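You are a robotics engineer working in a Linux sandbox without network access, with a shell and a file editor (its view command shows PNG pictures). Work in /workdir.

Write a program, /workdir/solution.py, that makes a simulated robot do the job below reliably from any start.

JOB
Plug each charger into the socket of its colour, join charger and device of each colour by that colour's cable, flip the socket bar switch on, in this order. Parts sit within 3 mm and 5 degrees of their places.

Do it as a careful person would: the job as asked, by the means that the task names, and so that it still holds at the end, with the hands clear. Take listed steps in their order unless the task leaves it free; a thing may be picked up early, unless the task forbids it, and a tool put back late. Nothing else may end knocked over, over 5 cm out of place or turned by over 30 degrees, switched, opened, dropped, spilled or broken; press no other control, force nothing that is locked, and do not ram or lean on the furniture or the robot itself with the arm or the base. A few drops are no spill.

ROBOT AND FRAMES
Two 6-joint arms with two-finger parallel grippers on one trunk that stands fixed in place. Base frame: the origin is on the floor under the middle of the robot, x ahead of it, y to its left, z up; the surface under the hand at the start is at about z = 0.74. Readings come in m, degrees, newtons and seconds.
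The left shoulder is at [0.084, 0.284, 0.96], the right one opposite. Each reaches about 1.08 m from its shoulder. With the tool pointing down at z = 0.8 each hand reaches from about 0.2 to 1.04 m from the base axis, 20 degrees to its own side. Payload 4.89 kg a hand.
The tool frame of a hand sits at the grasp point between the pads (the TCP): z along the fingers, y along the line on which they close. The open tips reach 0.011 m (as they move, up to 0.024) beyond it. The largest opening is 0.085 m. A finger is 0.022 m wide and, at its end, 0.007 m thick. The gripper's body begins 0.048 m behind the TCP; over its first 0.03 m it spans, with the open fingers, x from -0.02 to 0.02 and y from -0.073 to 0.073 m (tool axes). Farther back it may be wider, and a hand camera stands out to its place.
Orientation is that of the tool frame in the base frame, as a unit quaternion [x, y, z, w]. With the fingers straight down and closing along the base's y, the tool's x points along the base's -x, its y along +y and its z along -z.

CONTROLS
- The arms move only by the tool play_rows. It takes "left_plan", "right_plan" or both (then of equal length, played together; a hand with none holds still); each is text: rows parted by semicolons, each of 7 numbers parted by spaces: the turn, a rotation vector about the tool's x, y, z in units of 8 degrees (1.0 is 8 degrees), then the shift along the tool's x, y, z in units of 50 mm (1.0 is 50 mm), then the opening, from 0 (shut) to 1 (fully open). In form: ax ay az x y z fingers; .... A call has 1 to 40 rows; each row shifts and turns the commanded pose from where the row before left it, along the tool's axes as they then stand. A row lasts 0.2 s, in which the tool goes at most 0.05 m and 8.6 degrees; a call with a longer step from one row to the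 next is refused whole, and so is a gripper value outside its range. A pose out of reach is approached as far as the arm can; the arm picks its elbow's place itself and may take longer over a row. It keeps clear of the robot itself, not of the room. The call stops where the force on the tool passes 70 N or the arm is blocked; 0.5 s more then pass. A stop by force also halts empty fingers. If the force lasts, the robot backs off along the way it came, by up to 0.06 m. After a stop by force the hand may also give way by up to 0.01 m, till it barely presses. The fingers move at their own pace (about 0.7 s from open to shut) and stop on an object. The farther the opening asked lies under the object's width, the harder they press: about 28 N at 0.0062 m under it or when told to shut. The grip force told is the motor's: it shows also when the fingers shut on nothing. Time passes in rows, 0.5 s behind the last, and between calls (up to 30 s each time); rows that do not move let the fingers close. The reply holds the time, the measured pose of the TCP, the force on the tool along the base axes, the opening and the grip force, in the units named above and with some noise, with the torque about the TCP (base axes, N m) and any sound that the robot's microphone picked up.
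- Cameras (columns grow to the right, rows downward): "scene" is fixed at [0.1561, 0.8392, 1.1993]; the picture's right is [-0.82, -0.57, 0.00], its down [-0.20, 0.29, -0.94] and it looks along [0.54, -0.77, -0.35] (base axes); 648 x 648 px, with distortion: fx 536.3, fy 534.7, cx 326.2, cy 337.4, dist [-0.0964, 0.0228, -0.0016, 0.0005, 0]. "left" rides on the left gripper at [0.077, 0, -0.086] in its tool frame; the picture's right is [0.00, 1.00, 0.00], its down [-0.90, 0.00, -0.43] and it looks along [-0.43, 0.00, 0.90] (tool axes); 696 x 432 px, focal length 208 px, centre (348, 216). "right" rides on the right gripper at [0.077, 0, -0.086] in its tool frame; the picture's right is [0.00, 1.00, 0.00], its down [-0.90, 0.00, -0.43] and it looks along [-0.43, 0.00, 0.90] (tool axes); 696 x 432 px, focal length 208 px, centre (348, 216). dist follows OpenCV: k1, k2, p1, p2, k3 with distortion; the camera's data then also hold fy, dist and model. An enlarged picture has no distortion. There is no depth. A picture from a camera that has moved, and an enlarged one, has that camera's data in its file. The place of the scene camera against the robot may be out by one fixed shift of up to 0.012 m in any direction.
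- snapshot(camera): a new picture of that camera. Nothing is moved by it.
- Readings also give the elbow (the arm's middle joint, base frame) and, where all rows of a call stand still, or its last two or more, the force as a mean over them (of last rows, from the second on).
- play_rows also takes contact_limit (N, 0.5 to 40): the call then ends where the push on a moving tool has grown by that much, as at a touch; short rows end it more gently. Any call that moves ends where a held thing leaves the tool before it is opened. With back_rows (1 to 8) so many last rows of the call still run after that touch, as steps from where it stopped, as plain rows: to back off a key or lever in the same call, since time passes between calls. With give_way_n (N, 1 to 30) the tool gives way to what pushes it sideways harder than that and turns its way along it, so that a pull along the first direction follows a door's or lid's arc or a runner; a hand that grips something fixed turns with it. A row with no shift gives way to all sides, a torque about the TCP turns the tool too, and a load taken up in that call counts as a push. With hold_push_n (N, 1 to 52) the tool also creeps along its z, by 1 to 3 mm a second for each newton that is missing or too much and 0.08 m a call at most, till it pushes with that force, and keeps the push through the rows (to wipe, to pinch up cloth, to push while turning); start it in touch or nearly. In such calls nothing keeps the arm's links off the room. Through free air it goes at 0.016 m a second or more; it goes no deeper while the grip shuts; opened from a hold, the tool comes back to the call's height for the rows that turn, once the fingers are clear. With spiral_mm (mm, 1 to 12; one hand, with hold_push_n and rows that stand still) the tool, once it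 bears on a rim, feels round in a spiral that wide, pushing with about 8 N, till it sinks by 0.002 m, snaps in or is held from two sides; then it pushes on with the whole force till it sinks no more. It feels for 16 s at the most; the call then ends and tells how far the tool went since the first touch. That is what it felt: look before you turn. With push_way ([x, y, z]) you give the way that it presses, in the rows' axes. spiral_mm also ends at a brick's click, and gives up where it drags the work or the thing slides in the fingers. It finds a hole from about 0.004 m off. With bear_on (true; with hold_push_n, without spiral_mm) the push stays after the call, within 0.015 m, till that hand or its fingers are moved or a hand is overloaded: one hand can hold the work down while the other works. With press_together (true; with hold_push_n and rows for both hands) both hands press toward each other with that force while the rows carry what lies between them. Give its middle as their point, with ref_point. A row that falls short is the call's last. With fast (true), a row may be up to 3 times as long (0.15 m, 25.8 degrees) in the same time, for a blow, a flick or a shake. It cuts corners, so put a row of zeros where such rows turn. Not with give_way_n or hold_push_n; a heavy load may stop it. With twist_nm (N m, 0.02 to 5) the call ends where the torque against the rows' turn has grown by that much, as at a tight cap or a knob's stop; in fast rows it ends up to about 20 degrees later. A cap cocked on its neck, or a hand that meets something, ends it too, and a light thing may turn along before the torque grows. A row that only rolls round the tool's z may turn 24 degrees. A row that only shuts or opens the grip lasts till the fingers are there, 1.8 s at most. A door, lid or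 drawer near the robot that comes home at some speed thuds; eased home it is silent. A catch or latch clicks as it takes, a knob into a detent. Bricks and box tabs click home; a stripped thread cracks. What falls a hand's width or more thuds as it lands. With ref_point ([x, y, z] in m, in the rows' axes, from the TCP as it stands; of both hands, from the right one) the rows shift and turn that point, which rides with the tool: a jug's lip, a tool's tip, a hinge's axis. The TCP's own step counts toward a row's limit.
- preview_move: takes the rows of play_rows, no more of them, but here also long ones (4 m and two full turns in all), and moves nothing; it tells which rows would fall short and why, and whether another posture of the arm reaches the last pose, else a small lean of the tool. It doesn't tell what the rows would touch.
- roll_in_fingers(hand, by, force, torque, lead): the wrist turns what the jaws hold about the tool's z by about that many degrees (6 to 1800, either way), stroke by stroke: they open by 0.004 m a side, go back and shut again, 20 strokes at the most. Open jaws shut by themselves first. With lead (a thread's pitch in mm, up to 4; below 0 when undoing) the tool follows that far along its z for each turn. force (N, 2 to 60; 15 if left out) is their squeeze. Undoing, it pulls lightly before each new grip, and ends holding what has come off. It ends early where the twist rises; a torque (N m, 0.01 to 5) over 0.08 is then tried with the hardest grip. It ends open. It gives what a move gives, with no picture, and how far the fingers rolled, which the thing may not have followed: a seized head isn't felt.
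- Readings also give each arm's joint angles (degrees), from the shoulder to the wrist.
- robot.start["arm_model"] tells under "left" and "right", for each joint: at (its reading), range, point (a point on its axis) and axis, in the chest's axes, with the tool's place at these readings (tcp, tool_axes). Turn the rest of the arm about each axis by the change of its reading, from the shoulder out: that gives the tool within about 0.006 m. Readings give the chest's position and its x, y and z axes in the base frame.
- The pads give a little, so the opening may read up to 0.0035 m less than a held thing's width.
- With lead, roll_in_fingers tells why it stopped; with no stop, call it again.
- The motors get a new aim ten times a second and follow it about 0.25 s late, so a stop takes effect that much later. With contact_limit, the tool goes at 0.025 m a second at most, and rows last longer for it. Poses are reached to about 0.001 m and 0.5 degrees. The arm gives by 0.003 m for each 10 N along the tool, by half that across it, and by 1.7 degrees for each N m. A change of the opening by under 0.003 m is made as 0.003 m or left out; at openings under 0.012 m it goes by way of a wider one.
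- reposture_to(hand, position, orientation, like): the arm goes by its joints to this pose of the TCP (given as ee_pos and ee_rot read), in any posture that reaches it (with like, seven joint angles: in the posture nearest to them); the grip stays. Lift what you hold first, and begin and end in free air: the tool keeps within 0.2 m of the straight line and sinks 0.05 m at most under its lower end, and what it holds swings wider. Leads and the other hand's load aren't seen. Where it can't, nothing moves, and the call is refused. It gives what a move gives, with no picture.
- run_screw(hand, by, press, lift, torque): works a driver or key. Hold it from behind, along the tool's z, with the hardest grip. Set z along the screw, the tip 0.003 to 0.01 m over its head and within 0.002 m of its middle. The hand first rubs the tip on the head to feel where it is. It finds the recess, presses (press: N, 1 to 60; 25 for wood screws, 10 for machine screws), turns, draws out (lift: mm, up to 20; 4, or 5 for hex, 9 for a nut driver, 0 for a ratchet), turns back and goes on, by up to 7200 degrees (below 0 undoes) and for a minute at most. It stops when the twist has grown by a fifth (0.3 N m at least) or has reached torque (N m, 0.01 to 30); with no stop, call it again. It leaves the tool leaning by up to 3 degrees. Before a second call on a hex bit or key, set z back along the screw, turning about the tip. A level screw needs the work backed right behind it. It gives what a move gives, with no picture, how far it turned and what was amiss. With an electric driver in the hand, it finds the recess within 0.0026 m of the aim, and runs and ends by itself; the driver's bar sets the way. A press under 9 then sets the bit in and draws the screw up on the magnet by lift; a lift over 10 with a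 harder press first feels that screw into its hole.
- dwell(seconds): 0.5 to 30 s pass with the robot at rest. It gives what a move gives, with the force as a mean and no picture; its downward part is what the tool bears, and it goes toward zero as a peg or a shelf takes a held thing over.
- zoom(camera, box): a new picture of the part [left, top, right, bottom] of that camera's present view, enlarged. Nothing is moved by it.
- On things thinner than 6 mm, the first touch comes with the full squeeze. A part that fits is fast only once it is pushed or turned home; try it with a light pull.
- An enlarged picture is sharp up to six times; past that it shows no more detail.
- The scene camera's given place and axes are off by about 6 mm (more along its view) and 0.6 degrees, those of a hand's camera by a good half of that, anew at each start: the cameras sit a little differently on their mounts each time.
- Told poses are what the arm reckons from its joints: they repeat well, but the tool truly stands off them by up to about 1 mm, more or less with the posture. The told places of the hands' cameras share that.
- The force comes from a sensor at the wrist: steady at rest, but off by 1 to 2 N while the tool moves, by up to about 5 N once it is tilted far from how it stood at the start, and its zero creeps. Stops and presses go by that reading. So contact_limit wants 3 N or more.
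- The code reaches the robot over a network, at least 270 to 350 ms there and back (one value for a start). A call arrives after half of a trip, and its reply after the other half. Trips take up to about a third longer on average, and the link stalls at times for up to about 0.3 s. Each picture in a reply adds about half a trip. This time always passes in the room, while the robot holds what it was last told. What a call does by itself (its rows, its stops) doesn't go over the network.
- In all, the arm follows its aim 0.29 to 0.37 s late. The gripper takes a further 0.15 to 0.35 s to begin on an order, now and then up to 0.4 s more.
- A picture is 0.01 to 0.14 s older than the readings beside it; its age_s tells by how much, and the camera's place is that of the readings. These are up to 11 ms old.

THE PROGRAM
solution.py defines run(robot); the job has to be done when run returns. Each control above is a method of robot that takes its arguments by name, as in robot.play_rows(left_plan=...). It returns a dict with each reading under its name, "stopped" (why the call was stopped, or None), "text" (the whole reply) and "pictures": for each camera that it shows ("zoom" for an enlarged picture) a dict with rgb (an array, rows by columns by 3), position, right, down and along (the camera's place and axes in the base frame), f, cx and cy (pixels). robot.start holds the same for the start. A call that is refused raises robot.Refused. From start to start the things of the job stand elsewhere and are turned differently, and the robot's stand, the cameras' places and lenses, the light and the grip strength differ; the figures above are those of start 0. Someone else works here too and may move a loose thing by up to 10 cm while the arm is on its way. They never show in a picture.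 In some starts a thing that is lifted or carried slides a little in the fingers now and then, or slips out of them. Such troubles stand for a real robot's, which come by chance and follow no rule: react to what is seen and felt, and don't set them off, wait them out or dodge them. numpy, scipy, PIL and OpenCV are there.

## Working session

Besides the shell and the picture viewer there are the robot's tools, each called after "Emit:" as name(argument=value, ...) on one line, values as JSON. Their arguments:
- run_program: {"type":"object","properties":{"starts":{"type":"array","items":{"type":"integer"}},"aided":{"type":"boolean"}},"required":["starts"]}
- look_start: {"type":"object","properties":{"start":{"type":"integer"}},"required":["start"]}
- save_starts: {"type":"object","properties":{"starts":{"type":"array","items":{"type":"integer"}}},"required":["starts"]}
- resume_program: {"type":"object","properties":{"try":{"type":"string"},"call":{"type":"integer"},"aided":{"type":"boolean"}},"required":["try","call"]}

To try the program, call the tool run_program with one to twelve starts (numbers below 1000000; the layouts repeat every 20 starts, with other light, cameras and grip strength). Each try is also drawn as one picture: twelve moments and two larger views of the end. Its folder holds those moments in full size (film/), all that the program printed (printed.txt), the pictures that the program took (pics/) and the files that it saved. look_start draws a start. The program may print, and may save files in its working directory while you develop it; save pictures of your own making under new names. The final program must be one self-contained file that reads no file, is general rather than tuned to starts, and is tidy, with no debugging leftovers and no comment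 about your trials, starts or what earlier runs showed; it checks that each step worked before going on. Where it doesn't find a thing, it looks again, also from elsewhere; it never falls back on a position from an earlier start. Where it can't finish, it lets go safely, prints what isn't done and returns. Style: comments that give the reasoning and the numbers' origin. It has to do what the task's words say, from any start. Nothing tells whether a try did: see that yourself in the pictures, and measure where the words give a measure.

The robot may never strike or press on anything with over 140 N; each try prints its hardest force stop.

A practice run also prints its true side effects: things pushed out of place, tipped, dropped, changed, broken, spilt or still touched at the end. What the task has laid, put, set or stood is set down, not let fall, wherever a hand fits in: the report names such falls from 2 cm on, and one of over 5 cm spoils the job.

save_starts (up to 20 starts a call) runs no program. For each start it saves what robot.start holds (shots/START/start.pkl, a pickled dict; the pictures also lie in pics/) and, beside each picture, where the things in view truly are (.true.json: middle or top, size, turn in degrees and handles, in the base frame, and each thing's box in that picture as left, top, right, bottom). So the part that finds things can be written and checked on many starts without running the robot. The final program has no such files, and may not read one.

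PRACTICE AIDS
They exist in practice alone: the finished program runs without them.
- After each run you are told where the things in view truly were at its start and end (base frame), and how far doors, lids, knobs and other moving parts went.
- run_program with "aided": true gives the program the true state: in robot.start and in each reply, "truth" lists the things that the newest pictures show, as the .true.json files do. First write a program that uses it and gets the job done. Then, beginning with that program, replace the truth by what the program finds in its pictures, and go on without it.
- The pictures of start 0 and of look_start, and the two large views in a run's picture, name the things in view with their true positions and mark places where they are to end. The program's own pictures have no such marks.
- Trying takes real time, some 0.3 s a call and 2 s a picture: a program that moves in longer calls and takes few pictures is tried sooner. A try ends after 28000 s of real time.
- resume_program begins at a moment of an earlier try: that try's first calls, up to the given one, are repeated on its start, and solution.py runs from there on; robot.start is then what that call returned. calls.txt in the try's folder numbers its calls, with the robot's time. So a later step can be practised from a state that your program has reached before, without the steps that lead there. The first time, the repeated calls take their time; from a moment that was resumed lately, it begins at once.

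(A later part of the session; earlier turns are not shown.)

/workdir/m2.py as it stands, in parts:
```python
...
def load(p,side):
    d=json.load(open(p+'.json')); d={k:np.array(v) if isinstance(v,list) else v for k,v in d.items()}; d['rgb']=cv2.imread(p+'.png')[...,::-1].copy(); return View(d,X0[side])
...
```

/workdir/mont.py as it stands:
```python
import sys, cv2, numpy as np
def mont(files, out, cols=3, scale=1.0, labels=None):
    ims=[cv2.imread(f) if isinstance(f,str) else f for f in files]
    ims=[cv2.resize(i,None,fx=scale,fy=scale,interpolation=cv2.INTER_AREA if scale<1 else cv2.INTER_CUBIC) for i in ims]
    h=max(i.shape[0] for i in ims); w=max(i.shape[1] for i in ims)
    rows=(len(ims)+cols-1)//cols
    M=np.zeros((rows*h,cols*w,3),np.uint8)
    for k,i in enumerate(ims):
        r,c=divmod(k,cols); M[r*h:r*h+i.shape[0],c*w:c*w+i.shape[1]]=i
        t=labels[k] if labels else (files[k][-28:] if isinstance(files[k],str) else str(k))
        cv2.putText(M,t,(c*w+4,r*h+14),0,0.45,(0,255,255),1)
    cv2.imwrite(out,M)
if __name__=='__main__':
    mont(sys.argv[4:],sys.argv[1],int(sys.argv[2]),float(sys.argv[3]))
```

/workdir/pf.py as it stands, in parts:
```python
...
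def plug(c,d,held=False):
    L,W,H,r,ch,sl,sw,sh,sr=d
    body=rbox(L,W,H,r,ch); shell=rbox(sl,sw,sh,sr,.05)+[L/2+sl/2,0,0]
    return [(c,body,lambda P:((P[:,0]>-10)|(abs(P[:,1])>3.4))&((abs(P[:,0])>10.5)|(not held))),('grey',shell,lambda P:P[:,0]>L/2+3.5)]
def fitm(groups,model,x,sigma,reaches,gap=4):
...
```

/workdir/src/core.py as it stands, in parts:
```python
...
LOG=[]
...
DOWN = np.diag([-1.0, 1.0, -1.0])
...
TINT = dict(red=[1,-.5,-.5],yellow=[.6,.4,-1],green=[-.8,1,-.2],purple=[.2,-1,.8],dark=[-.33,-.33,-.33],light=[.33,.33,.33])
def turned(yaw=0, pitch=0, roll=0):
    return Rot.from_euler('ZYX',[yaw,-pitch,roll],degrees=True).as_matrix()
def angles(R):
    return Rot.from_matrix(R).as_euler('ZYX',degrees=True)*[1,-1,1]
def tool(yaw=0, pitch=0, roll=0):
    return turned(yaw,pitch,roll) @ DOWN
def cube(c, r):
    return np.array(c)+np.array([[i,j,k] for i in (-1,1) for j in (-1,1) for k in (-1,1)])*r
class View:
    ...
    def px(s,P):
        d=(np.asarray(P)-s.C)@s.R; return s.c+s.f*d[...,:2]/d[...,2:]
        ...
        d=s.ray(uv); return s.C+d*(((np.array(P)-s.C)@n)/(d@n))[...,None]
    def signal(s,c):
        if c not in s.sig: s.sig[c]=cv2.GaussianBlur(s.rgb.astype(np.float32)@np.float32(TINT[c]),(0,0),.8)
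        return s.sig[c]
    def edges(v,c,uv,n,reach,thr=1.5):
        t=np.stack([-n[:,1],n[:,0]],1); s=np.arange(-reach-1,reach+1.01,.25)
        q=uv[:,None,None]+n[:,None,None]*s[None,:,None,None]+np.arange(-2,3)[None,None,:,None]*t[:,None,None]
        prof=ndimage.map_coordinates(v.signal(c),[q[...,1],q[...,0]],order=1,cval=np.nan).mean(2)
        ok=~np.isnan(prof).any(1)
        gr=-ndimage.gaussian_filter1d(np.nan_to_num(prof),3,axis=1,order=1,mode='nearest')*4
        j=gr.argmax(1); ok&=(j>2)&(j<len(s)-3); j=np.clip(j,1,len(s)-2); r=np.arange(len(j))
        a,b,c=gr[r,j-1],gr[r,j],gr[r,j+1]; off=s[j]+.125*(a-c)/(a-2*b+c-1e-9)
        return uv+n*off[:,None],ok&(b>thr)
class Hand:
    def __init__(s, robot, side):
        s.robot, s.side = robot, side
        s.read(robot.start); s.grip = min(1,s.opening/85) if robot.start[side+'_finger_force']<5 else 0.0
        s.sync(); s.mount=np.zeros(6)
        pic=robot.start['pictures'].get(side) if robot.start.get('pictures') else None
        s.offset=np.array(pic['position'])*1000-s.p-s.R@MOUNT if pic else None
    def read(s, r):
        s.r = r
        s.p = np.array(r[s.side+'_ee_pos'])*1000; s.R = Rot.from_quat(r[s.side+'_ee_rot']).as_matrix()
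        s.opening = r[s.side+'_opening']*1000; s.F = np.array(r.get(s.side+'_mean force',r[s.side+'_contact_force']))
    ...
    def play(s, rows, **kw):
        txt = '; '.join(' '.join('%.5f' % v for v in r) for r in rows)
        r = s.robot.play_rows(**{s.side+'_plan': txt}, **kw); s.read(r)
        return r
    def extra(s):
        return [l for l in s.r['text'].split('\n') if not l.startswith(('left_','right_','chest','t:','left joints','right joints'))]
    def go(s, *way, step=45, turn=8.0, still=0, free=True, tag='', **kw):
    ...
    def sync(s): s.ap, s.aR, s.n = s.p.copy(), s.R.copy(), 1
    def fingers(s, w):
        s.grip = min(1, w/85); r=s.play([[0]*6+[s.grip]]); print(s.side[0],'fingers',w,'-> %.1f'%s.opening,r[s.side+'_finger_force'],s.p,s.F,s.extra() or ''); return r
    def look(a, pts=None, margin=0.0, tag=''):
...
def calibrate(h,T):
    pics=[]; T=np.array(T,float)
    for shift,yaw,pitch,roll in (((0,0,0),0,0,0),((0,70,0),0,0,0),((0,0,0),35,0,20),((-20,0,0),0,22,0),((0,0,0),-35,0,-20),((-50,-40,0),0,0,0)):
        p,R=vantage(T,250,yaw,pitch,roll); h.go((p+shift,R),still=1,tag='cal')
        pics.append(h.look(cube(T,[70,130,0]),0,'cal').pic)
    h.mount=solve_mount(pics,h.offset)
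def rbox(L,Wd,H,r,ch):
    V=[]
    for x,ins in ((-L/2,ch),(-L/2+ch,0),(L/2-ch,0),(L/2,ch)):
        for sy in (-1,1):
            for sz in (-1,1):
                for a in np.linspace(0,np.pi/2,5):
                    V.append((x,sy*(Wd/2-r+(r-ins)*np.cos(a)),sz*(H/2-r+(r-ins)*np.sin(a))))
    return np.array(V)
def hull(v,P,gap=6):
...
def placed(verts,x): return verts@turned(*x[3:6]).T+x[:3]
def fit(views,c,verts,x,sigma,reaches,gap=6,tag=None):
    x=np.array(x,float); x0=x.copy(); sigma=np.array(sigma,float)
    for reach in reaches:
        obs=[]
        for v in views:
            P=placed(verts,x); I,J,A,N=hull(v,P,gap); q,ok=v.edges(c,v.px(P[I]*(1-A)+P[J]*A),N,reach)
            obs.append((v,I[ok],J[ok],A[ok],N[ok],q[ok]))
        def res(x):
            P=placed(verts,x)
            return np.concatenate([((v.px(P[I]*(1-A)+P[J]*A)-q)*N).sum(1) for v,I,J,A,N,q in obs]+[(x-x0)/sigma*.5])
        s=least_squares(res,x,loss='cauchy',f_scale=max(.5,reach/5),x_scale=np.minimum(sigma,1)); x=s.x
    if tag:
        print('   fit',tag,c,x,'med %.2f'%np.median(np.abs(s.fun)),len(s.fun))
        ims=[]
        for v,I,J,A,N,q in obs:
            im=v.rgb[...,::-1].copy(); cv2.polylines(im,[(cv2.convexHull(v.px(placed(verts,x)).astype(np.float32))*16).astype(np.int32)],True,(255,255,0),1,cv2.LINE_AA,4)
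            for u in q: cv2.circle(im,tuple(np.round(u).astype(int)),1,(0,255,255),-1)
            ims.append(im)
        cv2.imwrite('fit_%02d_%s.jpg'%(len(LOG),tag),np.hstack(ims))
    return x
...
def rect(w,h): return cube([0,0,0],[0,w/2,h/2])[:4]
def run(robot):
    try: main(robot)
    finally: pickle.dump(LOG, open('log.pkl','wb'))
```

View /workdir/v/a.png

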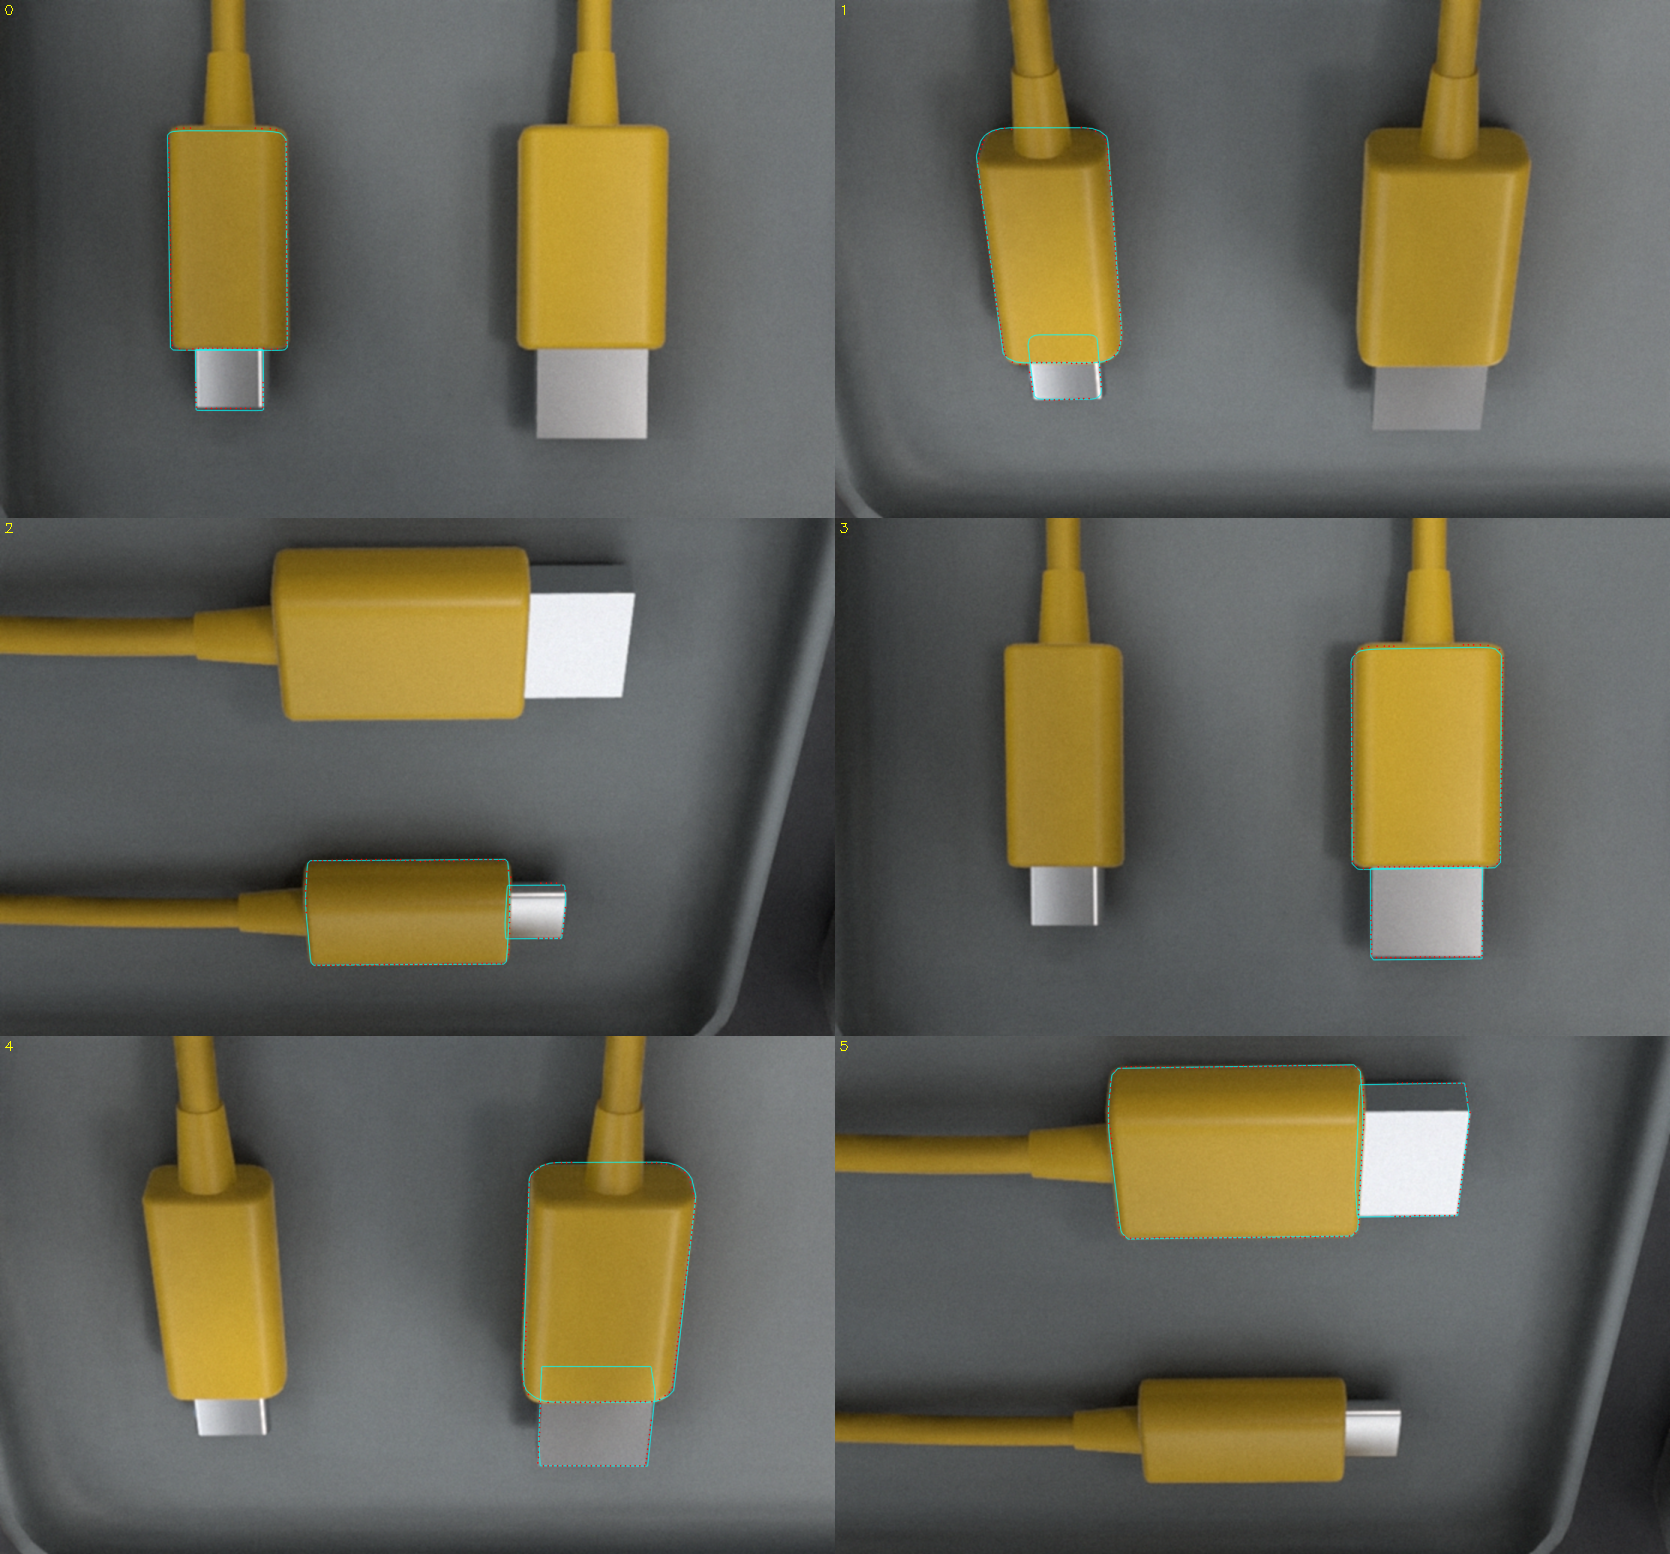

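```bash
cd /workdir; cat > pf2.py <<'EOF'
from pf import *
DW=np.array([23.5,16.1,9.0,2.5,.5,10,12,4.6,.1]); DS=np.array([23.5,12.6,8.1,2.5,.35,6.7,7.5,2.6,1.0])
L8=pickle.load(open('runs/008_start0/log.pkl','rb')); L10=pickle.load(open('runs/010_start0/log.pkl','rb'))
out=[]
def inhand(v,p,R,c,d,rel,sig):
    # view in tool frame (turned so that it looks like base frame for a vertical tool)
    Q=R@DOWN; v.C=Q.T@(v.C-p); v.R=Q.T@v.R
    x,med,ims=fitm([([v],lambda x:x)],lambda x,g:plug(c,d,True),rel,sig,(20,12,8,4,3,3))
    tip=placed(np.array([[d[0]/2+d[5],0,0]]),x)[0]
    print(x,'tip',tip,'%.2f'%med); out.append(ims[0][:,400:1000]); return x
for sig in ([3,1,.3,.5,4,.3],[3,1,3,.5,4,.3]):
  print(sig); out=[]
  for k in (4,5,6,7,11):
    l=L10[k]; inhand(View(l['pic'],l['offset'],l['mount']),l['p'],l['R'],'yellow',DS,[1,0,-22.2,0,0,0],sig)
  for k in (1,2,3,5,6):
    l=L8[k]; inhand(View(l[3],np.array([-1.0,1.45,-.8]),np.array([-0.3977,1.8599,8.1577,-4.0738,1.1292,2.8325])),l[1]*1000,l[2],'green',DW,[2.5,0,-21,0,0,0],sig)
mont(out,'v/a.png',5,.6)
EOF
time python3 pf2.py
```

```text
[3, 1, 0.3, 0.5, 4, 0.3]
[  0.54   0.01 -21.73   0.44   0.05   0.07] tip [ 18.99   0.16 -21.71] 0.26
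[  0.59  -0.23 -22.16   0.38   0.03   0.22] tip [ 19.04  -0.1  -22.15] 0.21
[  0.44  -0.14 -23.02   0.38   1.59   0.01] tip [ 18.88  -0.02 -22.51] 0.26
[  0.71   0.13 -23.12  -0.11   1.65  -0.08] tip [ 19.15   0.1  -22.58] 0.15
[  0.33  -0.21 -22.16  -0.05   1.55   0.05] tip [ 18.77  -0.23 -21.66] 0.18
[  3.59  -0.25 -21.89   0.16   0.63   0.12] tip [ 25.34  -0.19 -21.65] 0.20
[  3.68  -0.38 -22.4    0.36   0.8    0.4 ] tip [ 25.43  -0.24 -22.09] 0.12
[  3.75  -0.6  -23.61   0.39   6.     0.01] tip [ 25.38  -0.45 -21.34] 0.12
[  3.34  -0.27 -22.62   0.63   4.15   0.32] tip [ 25.04  -0.03 -21.04] 0.18
[  4.86  -0.19 -25.92   0.13  15.57  -0.03] tip [ 25.82  -0.15 -20.08] 0.12
[3, 1, 3, 0.5, 4, 0.3]
[  0.47   0.01 -21.62   0.48  -0.04   0.09] tip [ 18.92   0.16 -21.64] 0.27
[  0.57  -0.23 -22.14   0.38   0.01   0.22] tip [ 19.02  -0.1  -22.13] 0.21
[  0.48  -0.14 -23.08   0.37   1.64   0.02] tip [ 18.92  -0.02 -22.55] 0.23
[  0.74   0.13 -23.16  -0.12   1.69  -0.09] tip [ 19.18   0.09 -22.61] 0.15
[  0.32  -0.21 -22.14  -0.05   1.54   0.05] tip [ 18.76  -0.23 -21.64] 0.17
[  3.61  -0.25 -21.92   0.15   0.66   0.12] tip [ 25.36  -0.19 -21.67] 0.20
[  3.7   -0.38 -22.42   0.35   0.82   0.4 ] tip [ 25.45  -0.24 -22.11] 0.12
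[  3.76  -0.6  -23.62   0.39   6.01   0.01] tip [ 25.39  -0.45 -21.35] 0.12
[  3.36  -0.27 -22.65   0.63   4.19   0.32] tip [ 25.05  -0.03 -21.06] 0.18
[  4.87  -0.2  -25.92   0.13  15.58  -0.04] tip [ 25.82  -0.15 -20.08] 0.12
real	0m8.054s
user	0m8.131s
sys	0m0.209s
```

View /workdir/v/a.png

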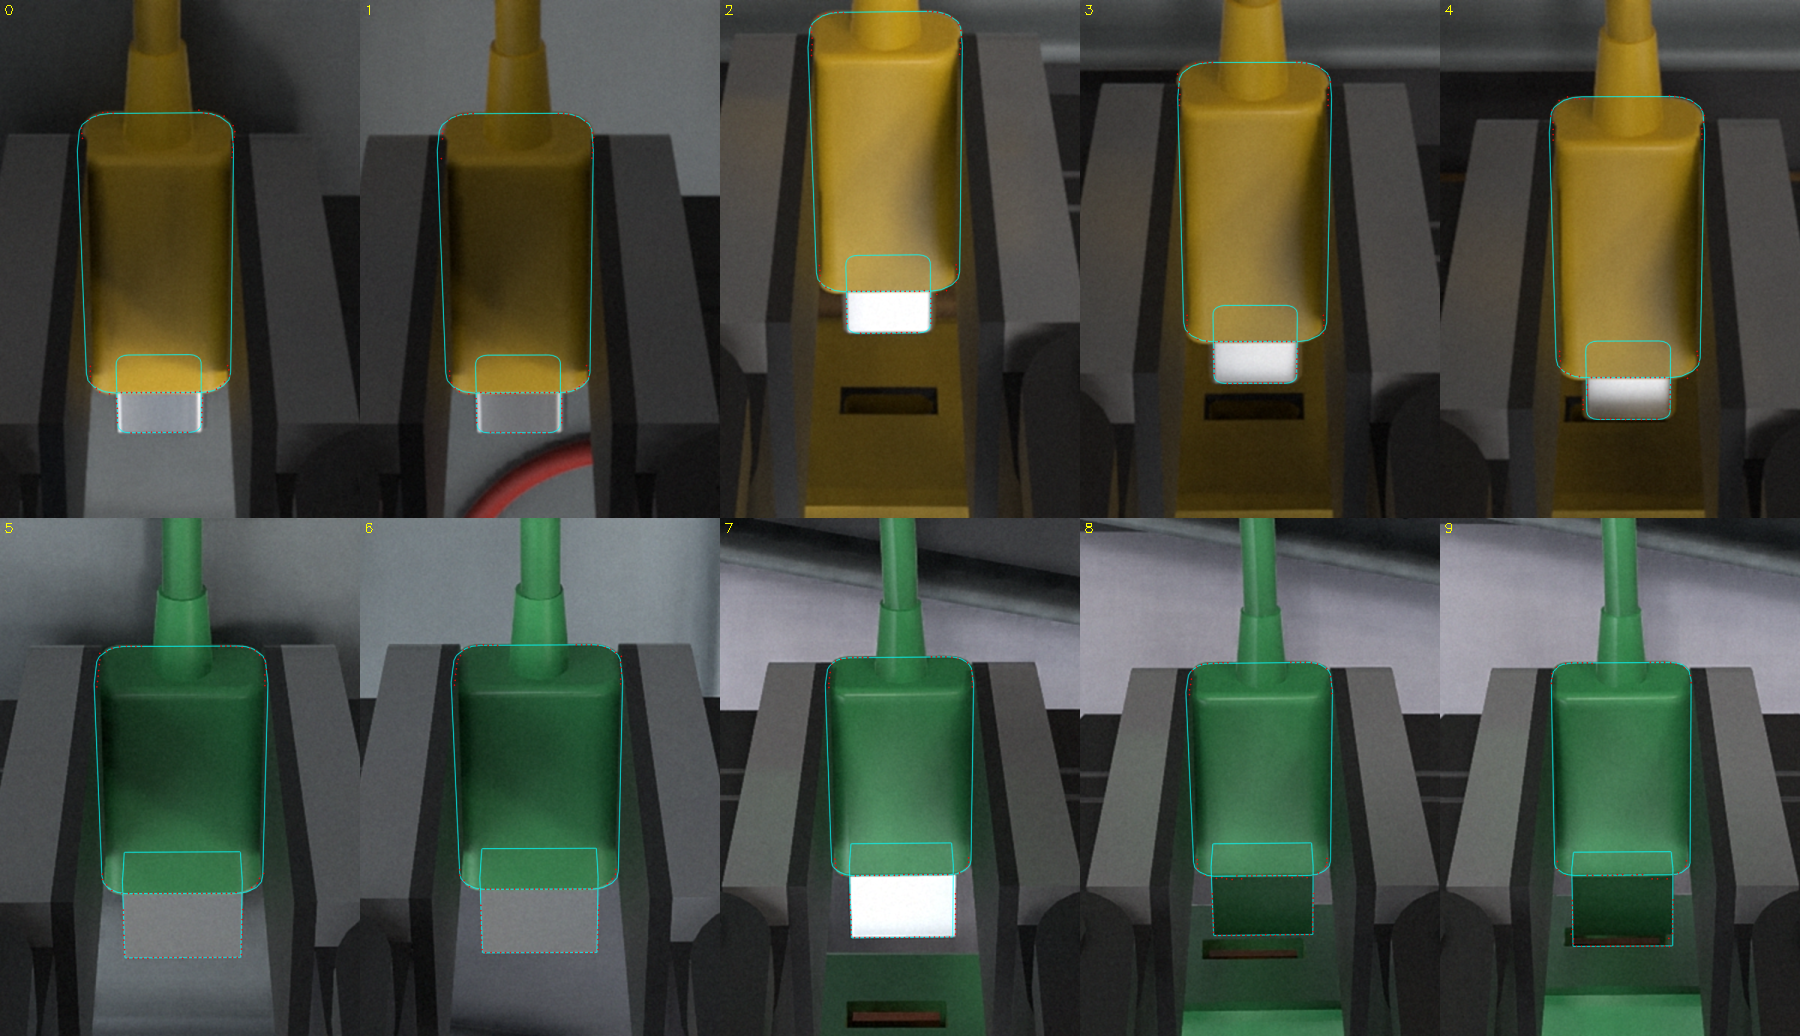

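```bash
cd /workdir; python3 - <<'EOF'
s=open('src/core.py').read()
a=s.index('    def signal(s,c):'); b=s.index('class Hand:')
s=s[:a]+'''    def signal(s,c):
        if c not in s.sig:
            im=cv2.GaussianBlur(s.rgb.astype(np.float32),(0,0),.9); lum=im.mean(2)+15
            if c in('grey','dark'): s.sig[c]=-60*np.log(lum)
            elif c[0]=='-': s.sig[c]=-s.signal(c[1:])
            else: s.sig[c]=100*(im@np.float32(TINT[c]))/lum
        return s.sig[c]
    def edges(v,c,uv,n,reach,thr=1.0):
        t=np.stack([-n[:,1],n[:,0]],1); s=np.arange(-reach-1,reach+1.01,.25)
        q=uv[:,None,None]+n[:,None,None]*s[None,:,None,None]+np.arange(-2,3)[None,None,:,None]*t[:,None,None]
        prof=ndimage.map_coordinates(v.signal(c),[q[...,1],q[...,0]],order=1,cval=np.nan).mean(2)
        ok=~np.isnan(prof).any(1)
        gr=-ndimage.gaussian_filter1d(np.nan_to_num(prof),3,axis=1,order=1,mode='nearest')*4
        if c=='grey': gr=abs(gr)
        j=gr.argmax(1); ok&=(j>2)&(j<len(s)-3); j=np.clip(j,1,len(s)-2); r=np.arange(len(j))
        a,b,c=gr[r,j-1],gr[r,j],gr[r,j+1]; off=s[j]+.125*(a-c)/(a-2*b+c-1e-9)
        return uv+n*off[:,None],ok&(b>thr)
'''+s[b:]
a=s.index('def fit(views'); b=s.index('def run(robot)')
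s=s[:a]+'''def fit(views,parts,x,sigma,reaches,gap=4,tag=None):
    x=np.array(x,float); x0=x.copy(); sigma=np.array(sigma,float)
    for reach in reaches:
        obs=[]; total=0
        for c,verts,keep in parts:
            if c=='grey' and reach>8: continue
            for v in views:
                I,J,A,N=hull(v,placed(verts,x),gap)
                if not len(I): continue
                P=verts[I]*(1-A)+verts[J]*A; k=keep(P) if keep else np.ones(len(P),bool); total+=k.sum()
                q,ok=v.edges(c,v.px(placed(P,x)),N,reach); ok&=k
                obs.append((v,verts,P[ok],N[ok],q[ok]))
        def res(x):
            R=turned(*x[3:])
            return np.concatenate([((v.px(P@R.T+x[:3])-q)*N).sum(1) for v,_,P,N,q in obs]+[(x-x0)/sigma*.7])
        s=least_squares(res,x,loss='cauchy',f_scale=max(.6,reach/5),x_scale=np.minimum(sigma,1)); x=s.x
    if tag:
        print('   fit',tag,x,'med %.2f'%np.median(np.abs(s.fun)),'support %.2f'%((abs(s.fun[:-6])<1.2).sum()/total),total)
        ims={}
        for v,verts,P,N,q in obs:
            im=ims.setdefault(id(v),v.rgb[...,::-1].copy()); cv2.polylines(im,[(cv2.convexHull(v.px(placed(verts,x)).astype(np.float32))*16).astype(np.int32)],True,(255,255,0),1,cv2.LINE_AA,4)
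            for u in q: cv2.circle(im,tuple(np.round(u).astype(int)),1,(0,0,255),-1)
        cv2.imwrite('fit_%02d_%s.jpg'%(len(LOG),tag),np.hstack(list(ims.values())))
    return x
def rect(w,h): return cube([0,0,0],[0,w/2,h/2])[:4]
DIMS=dict(wide=[23.5,16.1,9.0,2.5,.5,10,12,4.6,.1],small=[23.5,12.6,8.1,2.5,.35,6.7,7.5,2.6,1.0])
def plug(c,kind,held=False):
    L,W,H,r,ch,sl,sw,sh,sr=DIMS[kind]
    body=rbox(L,W,H,r,ch); shell=rbox(sl,sw,sh,sr,.05)+[L/2+sl/2,0,0]
    return [(c,body,lambda P:((P[:,0]>-10)|(abs(P[:,1])>3.4))&((abs(P[:,0])>10.5)|(not held))),('grey',shell,lambda P:P[:,0]>L/2+3.5)]
def charger(c): return [(c,rbox(56.5,40.1,27.1,5,1.2),None)]
def socket(c):
    k=lambda P:(abs(P[:,1])<21)|(abs(P[:,2])<15)
    return [(c,rect(63,51.7),k),('-'+c,rect(52.4,41.1),k)]
'''+s[b:]
open('src/core.py','w').write(s)
EOF
cat > src/ex8.py <<'EOF'
def pick(a,c,kind,x0,back=2.5):
    x0=np.array(x0,float); yaw=x0[3]; w=turned(yaw)[:,1]
    a.grip=(DIMS[kind][1]+9)/85; V=[]
    for k in (-1,1):
        a.go((x0[:3]+w*k*35+Z*92,tool(yaw)),still=1,tag=None); V.append(a.look(cube(x0[:3],[24,24,4]),0,'lying'))
    x=fit(V,plug(c,kind),x0,[5,5,3,5,2,2],(25,15,8,4,3,3),tag='lying')
    yaw=x[3]; g=x[:3]-back*turned(yaw)[:,0]
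    a.go((g+Z*80,tool(yaw)),(g+Z*25,tool(yaw)),step=20,tag=None)
    a.go((g+Z*14,tool(yaw)),step=1,contact_limit=4,free=False,tag='touch')
    a.go((np.r_[g[:2],a.p[2]+1.2],tool(yaw)),still=1)
    a.fingers(0); assert a.opening>10
    return held(a,plug(c,kind,True),(a.R.T@turned(yaw),a.R.T@(x[:3]-a.p)),[1,1,.3,1,1,.3],[22,10,4],'grip')
def held(a,parts,rel,sigma,half,tag):
    R,t=a.R@rel[0],a.p+a.R@rel[1]
    v=a.look(cube([0,0,0],half)@R.T+t,4,tag); a.view=v
    x=fit([v],parts,np.r_[t,angles(R)],sigma,(20,12,8,4,3,3),tag=tag)
    rel=a.R.T@turned(*x[3:]),a.R.T@(x[:3]-a.p); print('   rel',rel[1],angles(DOWN@rel[0])); return rel
def toolfor(rel,t,R=np.eye(3)):
    Q=R@rel[0].T; return np.array(t)-Q@rel[1],Q
def stereo(a,P,parts,half,sigma,reaches,tag,back=60,up=40):
    V=[]; P=np.array(P,float)
    for dy in (-30,30):
        a.go((P+[-back,dy,up],tool()),still=1,tag=None); V.append(a.look(cube(P,half),0,tag))
    return fit(V,parts,np.r_[P,0,0,0],sigma,reaches,tag=tag),V
def profile(a,p,R,ks,lim,tag):
    for k in ks:
        a.go((p+k*X,R),still=2,free=False,tag=None); print(tag,'%.1f'%k,a.p-p,a.F,a.extra() or '')
        if abs(a.F[0])>lim or 'snap' in a.r['text']: break
def main(robot):
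    L, Rr = Hand(robot,'left'), Hand(robot,'right')
    calibrate(Rr,[700,-130,760]); a=Rr
    P,V=stereo(a,[700,-228,780],[('dark',rect(9.3,3.45),None)],12,[5,5,5,3,.1,1],(20,10,5,3,3),'port'); P=P[:3]
    a.go(([640,-200,850],tool(20)),tag=None)
    rel=pick(a,'yellow','small',[654,-227,748,89,0,0])
    p,R=toolfor(rel,P-18.45*X)
    a.go((a.p+Z*50,a.R),(p-32*X+Z*15,R),(p-8*X,R),step=20,still=1); assert a.opening>10
    rel=held(a,plug('yellow','small',True),rel,[2,1,1,1,4,.3],[26,10,4],'hand')
    fit([a.view],[('dark',rect(9.3,3.45),None)],np.r_[P,0,0,0],[.01,2,2,.1,.1,.1],(10,5,3,3),tag='port2')
    p,R=toolfor(rel,P-18.45*X); a.go((p-5*X,R),tag=None); a.go((p-2*X,R),still=2); print('off',a.p-p)
    profile(a,p,R,np.arange(1,15,1),16,'push'); a.look(cube(P,[30,40,10]),0,'in')
    profile(a,a.p.copy(),R,(-1,-2,-3),3,'pull'); a.go((a.p,R),free=False,tag=None)
    a.fingers(22); a.go((a.p+Z*60,R),tag=None); a.look(cube(P,[50,60,10]),0,'done')
    a.go(([600,-300,950],tool()),tag=None)
    a=L; calibrate(L,[650,300,760])
    S,V=stereo(a,[814,261,779.5],socket('green'),[3,36,30],[5,5,5,3,.1,1],(25,15,8,4,3,3),'socket',50,60)
    x=fit(V,[('dark',rect(3.6,8.4)+[0,k*6.35,0],None) for k in(-1,1)],S+[0,0,2.2,0,0,0],[3,3,3,.1,.1,.1],(8,4,3,3),tag='slots')
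    a.look(cube([835,298,820],[30,40,10]),0,'switch')
    c=np.array([653,262.4,775.5,-10,0,0]); a.grip=62/85; V=[]
    for dy in (-25,25):
        a.go((c[:3]+[10,dy,70],tool(-10)),still=1,tag=None); V.append(a.look(cube(c[:3],[40,30,14]),0,'charger'))
    c=fit(V,charger('green'),c,[5,5,3,5,1,1],(25,15,8,4,3,3),tag='charger')
    R=tool(c[3]); a.go((c[:3]+Z*55,R),(c[:3]+Z*10,R),step=25,tag=None); a.fingers(0)
    rel=a.R.T@turned(c[3]),a.R.T@(c[:3]-a.p); T=S[:3]+[-44,0,1.1]
    p,R=toolfor(rel,T); a.go((a.p+Z*15,a.R),(p-30*X+Z*8,R),(p-10*X,R),step=20,still=1); assert a.opening>30
    rel=held(a,charger('green'),rel,[3,1,2,1,3,.3],[34,22,14],'hand')
    p,R=toolfor(rel,T); a.go((p-6*X,R),tag=None); a.go((p-3*X,R),tag=None)
    a.go((p+23*X,R),step=2,still=2,free=False,tag='push'); a.go((a.p-X,R),still=2,free=False); a.fingers(55); a.grip=1; a.go((a.p+Z*50,R),tag=None)
    P=S[:3]+[-56,0,1.1]; V=[]
    for dy in (-30,30):
        a.go((P+[-60,dy,50],tool()),still=1,tag=None); V.append(a.look(cube(P+[20,0,0],[30,25,15]),0,'seated'))
    c=fit(V,charger('green'),np.r_[P+28*X,0,0,0],[3,3,3,3,3,3],(15,8,4,3,3),tag='seated')
    P=fit(V,[('dark',rect(12.5,5.1),None)],np.r_[c[:3]-28.25*X,0,0,0],[3,3,3,.1,.1,.1],(8,4,3,3),tag='usba')[:3]
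    a.go(([600,200,860],tool(45)),tag=None)
    rel=pick(a,'green','wide',[530,144,748,91,0,0])
    p,R=toolfor(rel,P-21.75*X)
    a.go((a.p+Z*60,a.R),(p-50*X+Z*30,R),(p-10*X,R),step=25,still=1); assert a.opening>10
    rel=held(a,plug('green','wide',True),rel,[2,1,1,1,4,.3],[30,10,4],'hand')
    fit([a.view],[('dark',rect(12.5,5.1),None)],np.r_[P,0,0,0],[.01,2,2,.1,.1,.1],(10,5,3,3),tag='port2')
    p,R=toolfor(rel,P-21.75*X); o=np.array([0,1.6,1.4]); a.go((p+o-5*X,R),tag=None); a.go((p+o-1*X,R),still=2); print('off',a.p-p)
    r=a.play([[0]*7]*2,hold_push_n=20,spiral_mm=3,push_way=list(R.T@X)); print('spiral',r['t'],a.p-p,angles(a.R@DOWN),angles(R@DOWN),a.F,a.extra()); a.sync()
    held(a,plug('green','wide',True),rel,[2,1,1,1,4,.3],[30,10,4],'in')
    profile(a,a.p.copy(),a.R,(-1,-2,-3,-4),4,'pull'); a.go((a.p,a.R),free=False,tag=None)
    a.fingers(26); a.go((a.p+Z*70,R),tag=None); a.look(cube(P,[50,60,10]),0,'done')
    for dy in (-30,30):
        a.grip=1; a.go(([830,298+dy,880],tool(0,10)),still=1,tag=None); a.look(cube([835,298,820],[25,20,5]),0,'switch')
    a.go(([830,298,900],tool(80,25)),still=1); a.look(cube([835,298,820],[25,20,5]),0,'switch')
EOF
cat src/core.py src/ex8.py > solution.py; python3 -c "import solution"
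```

```text
(no output)
```

Emit:
run_program(starts=[20,40])

```text
start 20: the program ran to its end; ended at 185 s after 115 calls; force stops 0; side effects: none; picture: runs/011_start20/film.png
truly, at the start (base frame, m): red charger middle [0.675, 0.34, 0.775], turned 170.0 degrees; green charger middle [0.661, 0.261, 0.775], turned 170.0 degrees; yellow charger middle [0.582, 0.357, 0.775], turned 170.0 degrees; purple charger middle [0.567, 0.279, 0.775], turned 170.0 degrees; red cable middle [0.634, -0.02, 0.746]; red wide plug middle [0.614, 0.144, 0.748], turned 91.0 degrees; red small plug middle [0.654, 0.143, 0.748], turned 88.0 degrees; green cable middle [0.55, -0.02, 0.746]; green wide plug middle [0.53, 0.144, 0.748], turned 91.0 degrees; green small plug middle [0.57, 0.143, 0.748], turned 87.0 degrees; yellow cable middle [0.634, -0.39, 0.746]; yellow wide plug middle [0.614, -0.226, 0.748], turned 91.0 degrees; yellow small plug middle [0.654, -0.227, 0.748], turned 89.0 degrees; purple cable middle [0.55, -0.39, 0.746]; purple wide plug middle [0.53, -0.226, 0.748], turned 91.0 degrees; purple small plug middle [0.57, -0.227, 0.748], turned 89.0 degrees
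truly, at the end (base frame, m): red charger middle [0.675, 0.34, 0.775], turned 170.0 degrees; green charger middle [0.795, 0.26, 0.781], turned -59.0 degrees; yellow charger middle [0.582, 0.357, 0.775], turned 170.0 degrees; purple charger middle [0.567, 0.279, 0.775], turned 170.0 degrees; red cable middle [0.636, -0.02, 0.746]; red wide plug middle [0.614, 0.144, 0.748], turned 99.0 degrees; red small plug middle [0.654, 0.143, 0.748], turned 91.0 degrees; green cable middle [0.596, 0.112, 0.751]; green wide plug middle [0.734, 0.286, 0.749], turned -131.0 degrees; green small plug middle [0.572, 0.16, 0.748], turned 139.0 degrees; yellow cable middle [0.621, -0.369, 0.747]; yellow wide plug middle [0.615, -0.222, 0.748], turned 78.0 degrees; yellow small plug middle [0.692, -0.216, 0.756], turned 90.0 degrees; purple cable middle [0.55, -0.39, 0.746]; purple wide plug middle [0.53, -0.226, 0.748], turned 90.0 degrees; purple small plug middle [0.57, -0.227, 0.748], turned 89.0 degrees
10.55  -0.16  -1.01] med 0.33 support 0.83 434
l fingers 0 -> 40.0 27.7 [652.1 263.4 784.4] [ 0.14 -0.17  0.07] 
l  t 112.4 [760.2 260.2 788.9] e [ 0.  -0.4 -0.2] [ 0.1 -0.3 -0.1] F [-0.1  0.  -0.6] o 40.0  
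   fit hand [761.44 260.63 777.45   0.02   0.97   0.12] med 0.28 support 0.81 259
   rel [-1.2   0.43 11.46] [0.02 0.74 0.12]
l push t 119.2 [787.  260.4 789.6] e [-5.4 -0.1 -0.9] [-0.2  0.8  0. ] F [-18.4    0.77   2.26] o 40.0  ['heard: snap']
l  t 120.7 [786.9 260.5 789.4] e [ 0.9  0.1 -0.2] [-0.2  0.4 -0.1] F [ 3.47 -1.08 -0.53] o 40.0  
l fingers 55 -> 55.1 0.0 [786.9 260.4 789.4] [-0.3  -0.19  0.  ] 
   fit seated [787.26 260.74 778.6   -0.12   1.54  -0.51] med 0.58 support 0.58 588
   fit usba [758.59 260.74 778.35   0.04   3.79  -0.03] med 0.35 support 1.00 105
   fit lying [529.56 143.91 746.6   90.05   1.17  -0.48] med 0.33 support 0.82 280
l touch t 140.7 [529.7 141.4 767.1] e [ 0.1 -0.   6.5] [-0.1  0.2  0.1] F [-0.8 -0.2  0.6] o 25.1 stopped in row 9 (left hand): the force on the tool changed by as much as was asked; the commanded pose now lies on the row's line, as far along as the tool got ["stopped in row 9 (left hand): the force on the tool changed by as much as was asked; the commanded pose now lies on the row's line, as far along as the tool got"]
l  t 142.0 [529.7 141.5 768.2] e [ 0.1  0.1 -0.1] [ 0.2 -0.2  0.1] F [-0.2  0.  -0.1] o 25.7  
l fingers 0 -> 15.9 27.4 [529.7 141.5 768.2] [-0.04 -0.12 -0.1 ] 
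   fit grip [529.65 144.08 746.85  90.52   0.56   0.31] med 0.17 support 0.86 116
   rel [-2.52  0.1  21.35] [0.35 0.4  0.47]
l  t 148.8 [724.9 260.2 800.2] e [ 0.4 -0.6  0.5] [ 0.1 -0.3  0. ] F [-0.2 -0.2 -0.3] o 15.9  
   fit hand [728.04 260.82 776.99   0.55   2.32   0.2 ] med 0.18 support 0.83 89
   rel [-3.18  0.78 23.2 ] [0.88 2.44 0.55]
   fit port2 [758.59 260.83 778.32   0.03   4.57  -0.03] med 0.13 support 0.90 50
l  t 152.2 [733.7 261.4 803.7] e [ 0.1 -0.4  0.6] [ 0.3 -0.1 -0. ] F [-0.37 -0.38 -0.26] o 15.9  
off [-0.94  1.17  2.03]
spiral 169.9 [ 0.86 -1.23  1.63] [-0.67 -2.64  0.9 ] [-0.9  -2.43 -0.58] [-8.01  0.78  1.25] ['the left tool went since the first touch: [0.0001, -0.0024, -0.0004]']
   fit in [737.24 259.8  780.92  -0.18  -1.53   1.34] med 0.25 support 0.84 91
   rel [-2.76  0.47 22.29] [0.5  1.11 0.42]
pull -1.0 [-0.2 -0.6 -0.5] [-6.24  2.45  1.65] 
l fingers 26 -> 25.9 0.0 [735.1 258.7 802.8] [-0.47 -0.1   0.25] 
l  t 184.3 [829.8 297.8 900.1] e [-0.2 -0.2  0.1] [-0.1 -0.1  0.2] F [ 0.9 -0.8 -0.5] o 85.3

start 40: the program ran to its end; ended at 179 s after 117 calls; force stops 0; side effects: none; picture: runs/011_start40/film.png
truly, at the start (base frame, m): red charger middle [0.675, 0.34, 0.775], turned 170.0 degrees; green charger middle [0.661, 0.261, 0.775], turned 170.0 degrees; yellow charger middle [0.582, 0.357, 0.775], turned 170.0 degrees; purple charger middle [0.567, 0.279, 0.775], turned 170.0 degrees; red cable middle [0.634, -0.02, 0.746]; red wide plug middle [0.614, 0.144, 0.748], turned 91.0 degrees; red small plug middle [0.654, 0.143, 0.748], turned 88.0 degrees; green cable middle [0.55, -0.02, 0.746]; green wide plug middle [0.53, 0.144, 0.748], turned 91.0 degrees; green small plug middle [0.57, 0.143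, 0.748], turned 87.0 degrees; yellow cable middle [0.634, -0.39, 0.746]; yellow wide plug middle [0.614, -0.226, 0.748], turned 91.0 degrees; yellow small plug middle [0.654, -0.227, 0.748], turned 89.0 degrees; purple cable middle [0.55, -0.39, 0.746]; purple wide plug middle [0.53, -0.226, 0.748], turned 91.0 degrees; purple small plug middle [0.57, -0.227, 0.748], turned 89.0 degrees
truly, at the end (base frame, m): red charger middle [0.675, 0.34, 0.775], turned 170.0 degrees; green charger middle [0.794, 0.26, 0.78], turned -7.0 degrees; yellow charger middle [0.582, 0.357, 0.775], turned 170.0 degrees; purple charger middle [0.567, 0.279, 0.775], turned 170.0 degrees; red cable middle [0.635, -0.02, 0.746]; red wide plug middle [0.614, 0.144, 0.748], turned 80.0 degrees; red small plug middle [0.654, 0.143, 0.748], turned 90.0 degrees; green cable middle [0.591, 0.117, 0.753]; green wide plug middle [0.742, 0.26, 0.779], turned -113.0 degrees; green small plug middle [0.572, 0.163, 0.748], turned 109.0 degrees; yellow cable middle [0.617, -0.361, 0.747]; yellow wide plug middle [0.615, -0.22, 0.748], turned 71.0 degrees; yellow small plug middle [0.648, -0.191, 0.756], turned 89.0 degrees; purple cable middle [0.55, -0.39, 0.746]; purple wide plug middle [0.53, -0.226, 0.748], turned 90.0 degrees; purple small plug middle [0.57, -0.227, 0.748], turned 90.0 degrees
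.0  
   fit hand [761.49 261.16 779.3    0.03   0.49   0.47] med 0.28 support 0.83 264
   rel [-1.76  0.32 11.11] [0.26 0.38 0.25]
l push t 120.3 [786.2 260.  790.8] e [-5.7 -0.1 -1.1] [0.  0.7 0. ] F [-18.14   1.42   3.12] o 40.0  ['heard: snap']
l  t 121.8 [786.1 260.  790.5] e [ 0.9  0.  -0.3] [0.  0.1 0. ] F [ 2.31  0.22 -0.96] o 40.0  
l fingers 55 -> 54.8 0.1 [785.2 259.5 790.7] [ 0.89  0.13 -0.17] 
   fit seated [787.17 260.17 779.68   0.07   1.36  -0.1 ] med 0.53 support 0.57 591
   fit usba [758.57 260.15 779.39  -0.     1.6    0.  ] med 0.54 support 0.82 106
   fit lying [529.89 143.21 747.39  90.16   0.8    1.55] med 0.46 support 0.81 294
l touch t 140.9 [530.3 141.  767.7] e [0.4 0.3 6.3] [0.  0.  0.2] F [0.2 0.  0.5] o 25.5 stopped in row 9 (left hand): the force on the tool changed by as much as was asked; the commanded pose now lies on the row's line, as far along as the tool got ["stopped in row 9 (left hand): the force on the tool changed by as much as was asked; the commanded pose now lies on the row's line, as far along as the tool got"]
l  t 142.3 [529.1 140.5 768.7] e [-0.8 -0.2 -0.2] [ 0.   0.  -0.3] F [ 1.2 -0.2  0.3] o 25.5  
l fingers 0 -> 16.1 40.6 [529.  140.5 768.6] [ 0.5  -0.1   0.33] 
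   fit grip [529.06 146.5  743.28  89.92  11.46  -0.07] med 0.10 support 0.55 118
   rel [-6.   -0.04 25.32] [ 0.08 11.46 -0.07]
l  t 149.2 [726.1 260.1 805.3] e [ 0.1 -0.1 -0.1] [ 0.1 -0.2 -0. ] F [-0.2 -0.5  0. ] o 16.1  
   fit hand [724.54 260.3  783.85   0.82 -10.01   0.41] med 0.17 support 0.82 87
   rel [-2.66  0.16 21.34] [0.92 1.24 0.13]
   fit port2 [758.57 260.37 778.69   0.02   2.69  -0.01] med 0.12 support 0.96 49
l  t 152.7 [733.6 261.6 802.3] e [-0.  -0.1  0.1] [-0.1  0.4 -0.2] F [-0.15  0.03  0.09] o 16.1  
off [-1.02  1.52  1.51]
spiral 160.6 [ 4.78  0.42 -0.69] [-1.05 -3.2  -0.6 ] [-0.92 -1.24 -0.15] [-8.16  0.73  1.88] ['the left tool went since the first touch: [0.0051, -0.0011, -0.0024]', 'stopped in row 2 (left hand): it sank and bears again, or is held from two sides; the commanded pose is now the measured one']
   fit in [743.23 260.17 775.5   -0.6   16.59  -0.49] med 0.21 support 0.60 86
   rel [-5.2   0.   24.35] [ 0.24 19.8   0.12]
pull -1.0 [0. 0. 0.] [-0.8   0.48  0.51] 
pull -2.0 [-0.1  0.   0.3] [2.37 1.05 0.01] 
pull -3.0 [-0.3  0.1  0.2] [ 5.28 -0.55  0.31] 
l fingers 26 -> 25.5 0.0 [739.3 260.3 799.3] [0.   0.04 0.36] 
l  t 178.0 [829.7 297.7 899.9] e [-0.3 -0.3 -0.1] [ 0.1 -0.2  0.2] F [ 0.9  0.8 -0.7] o 85.1
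```

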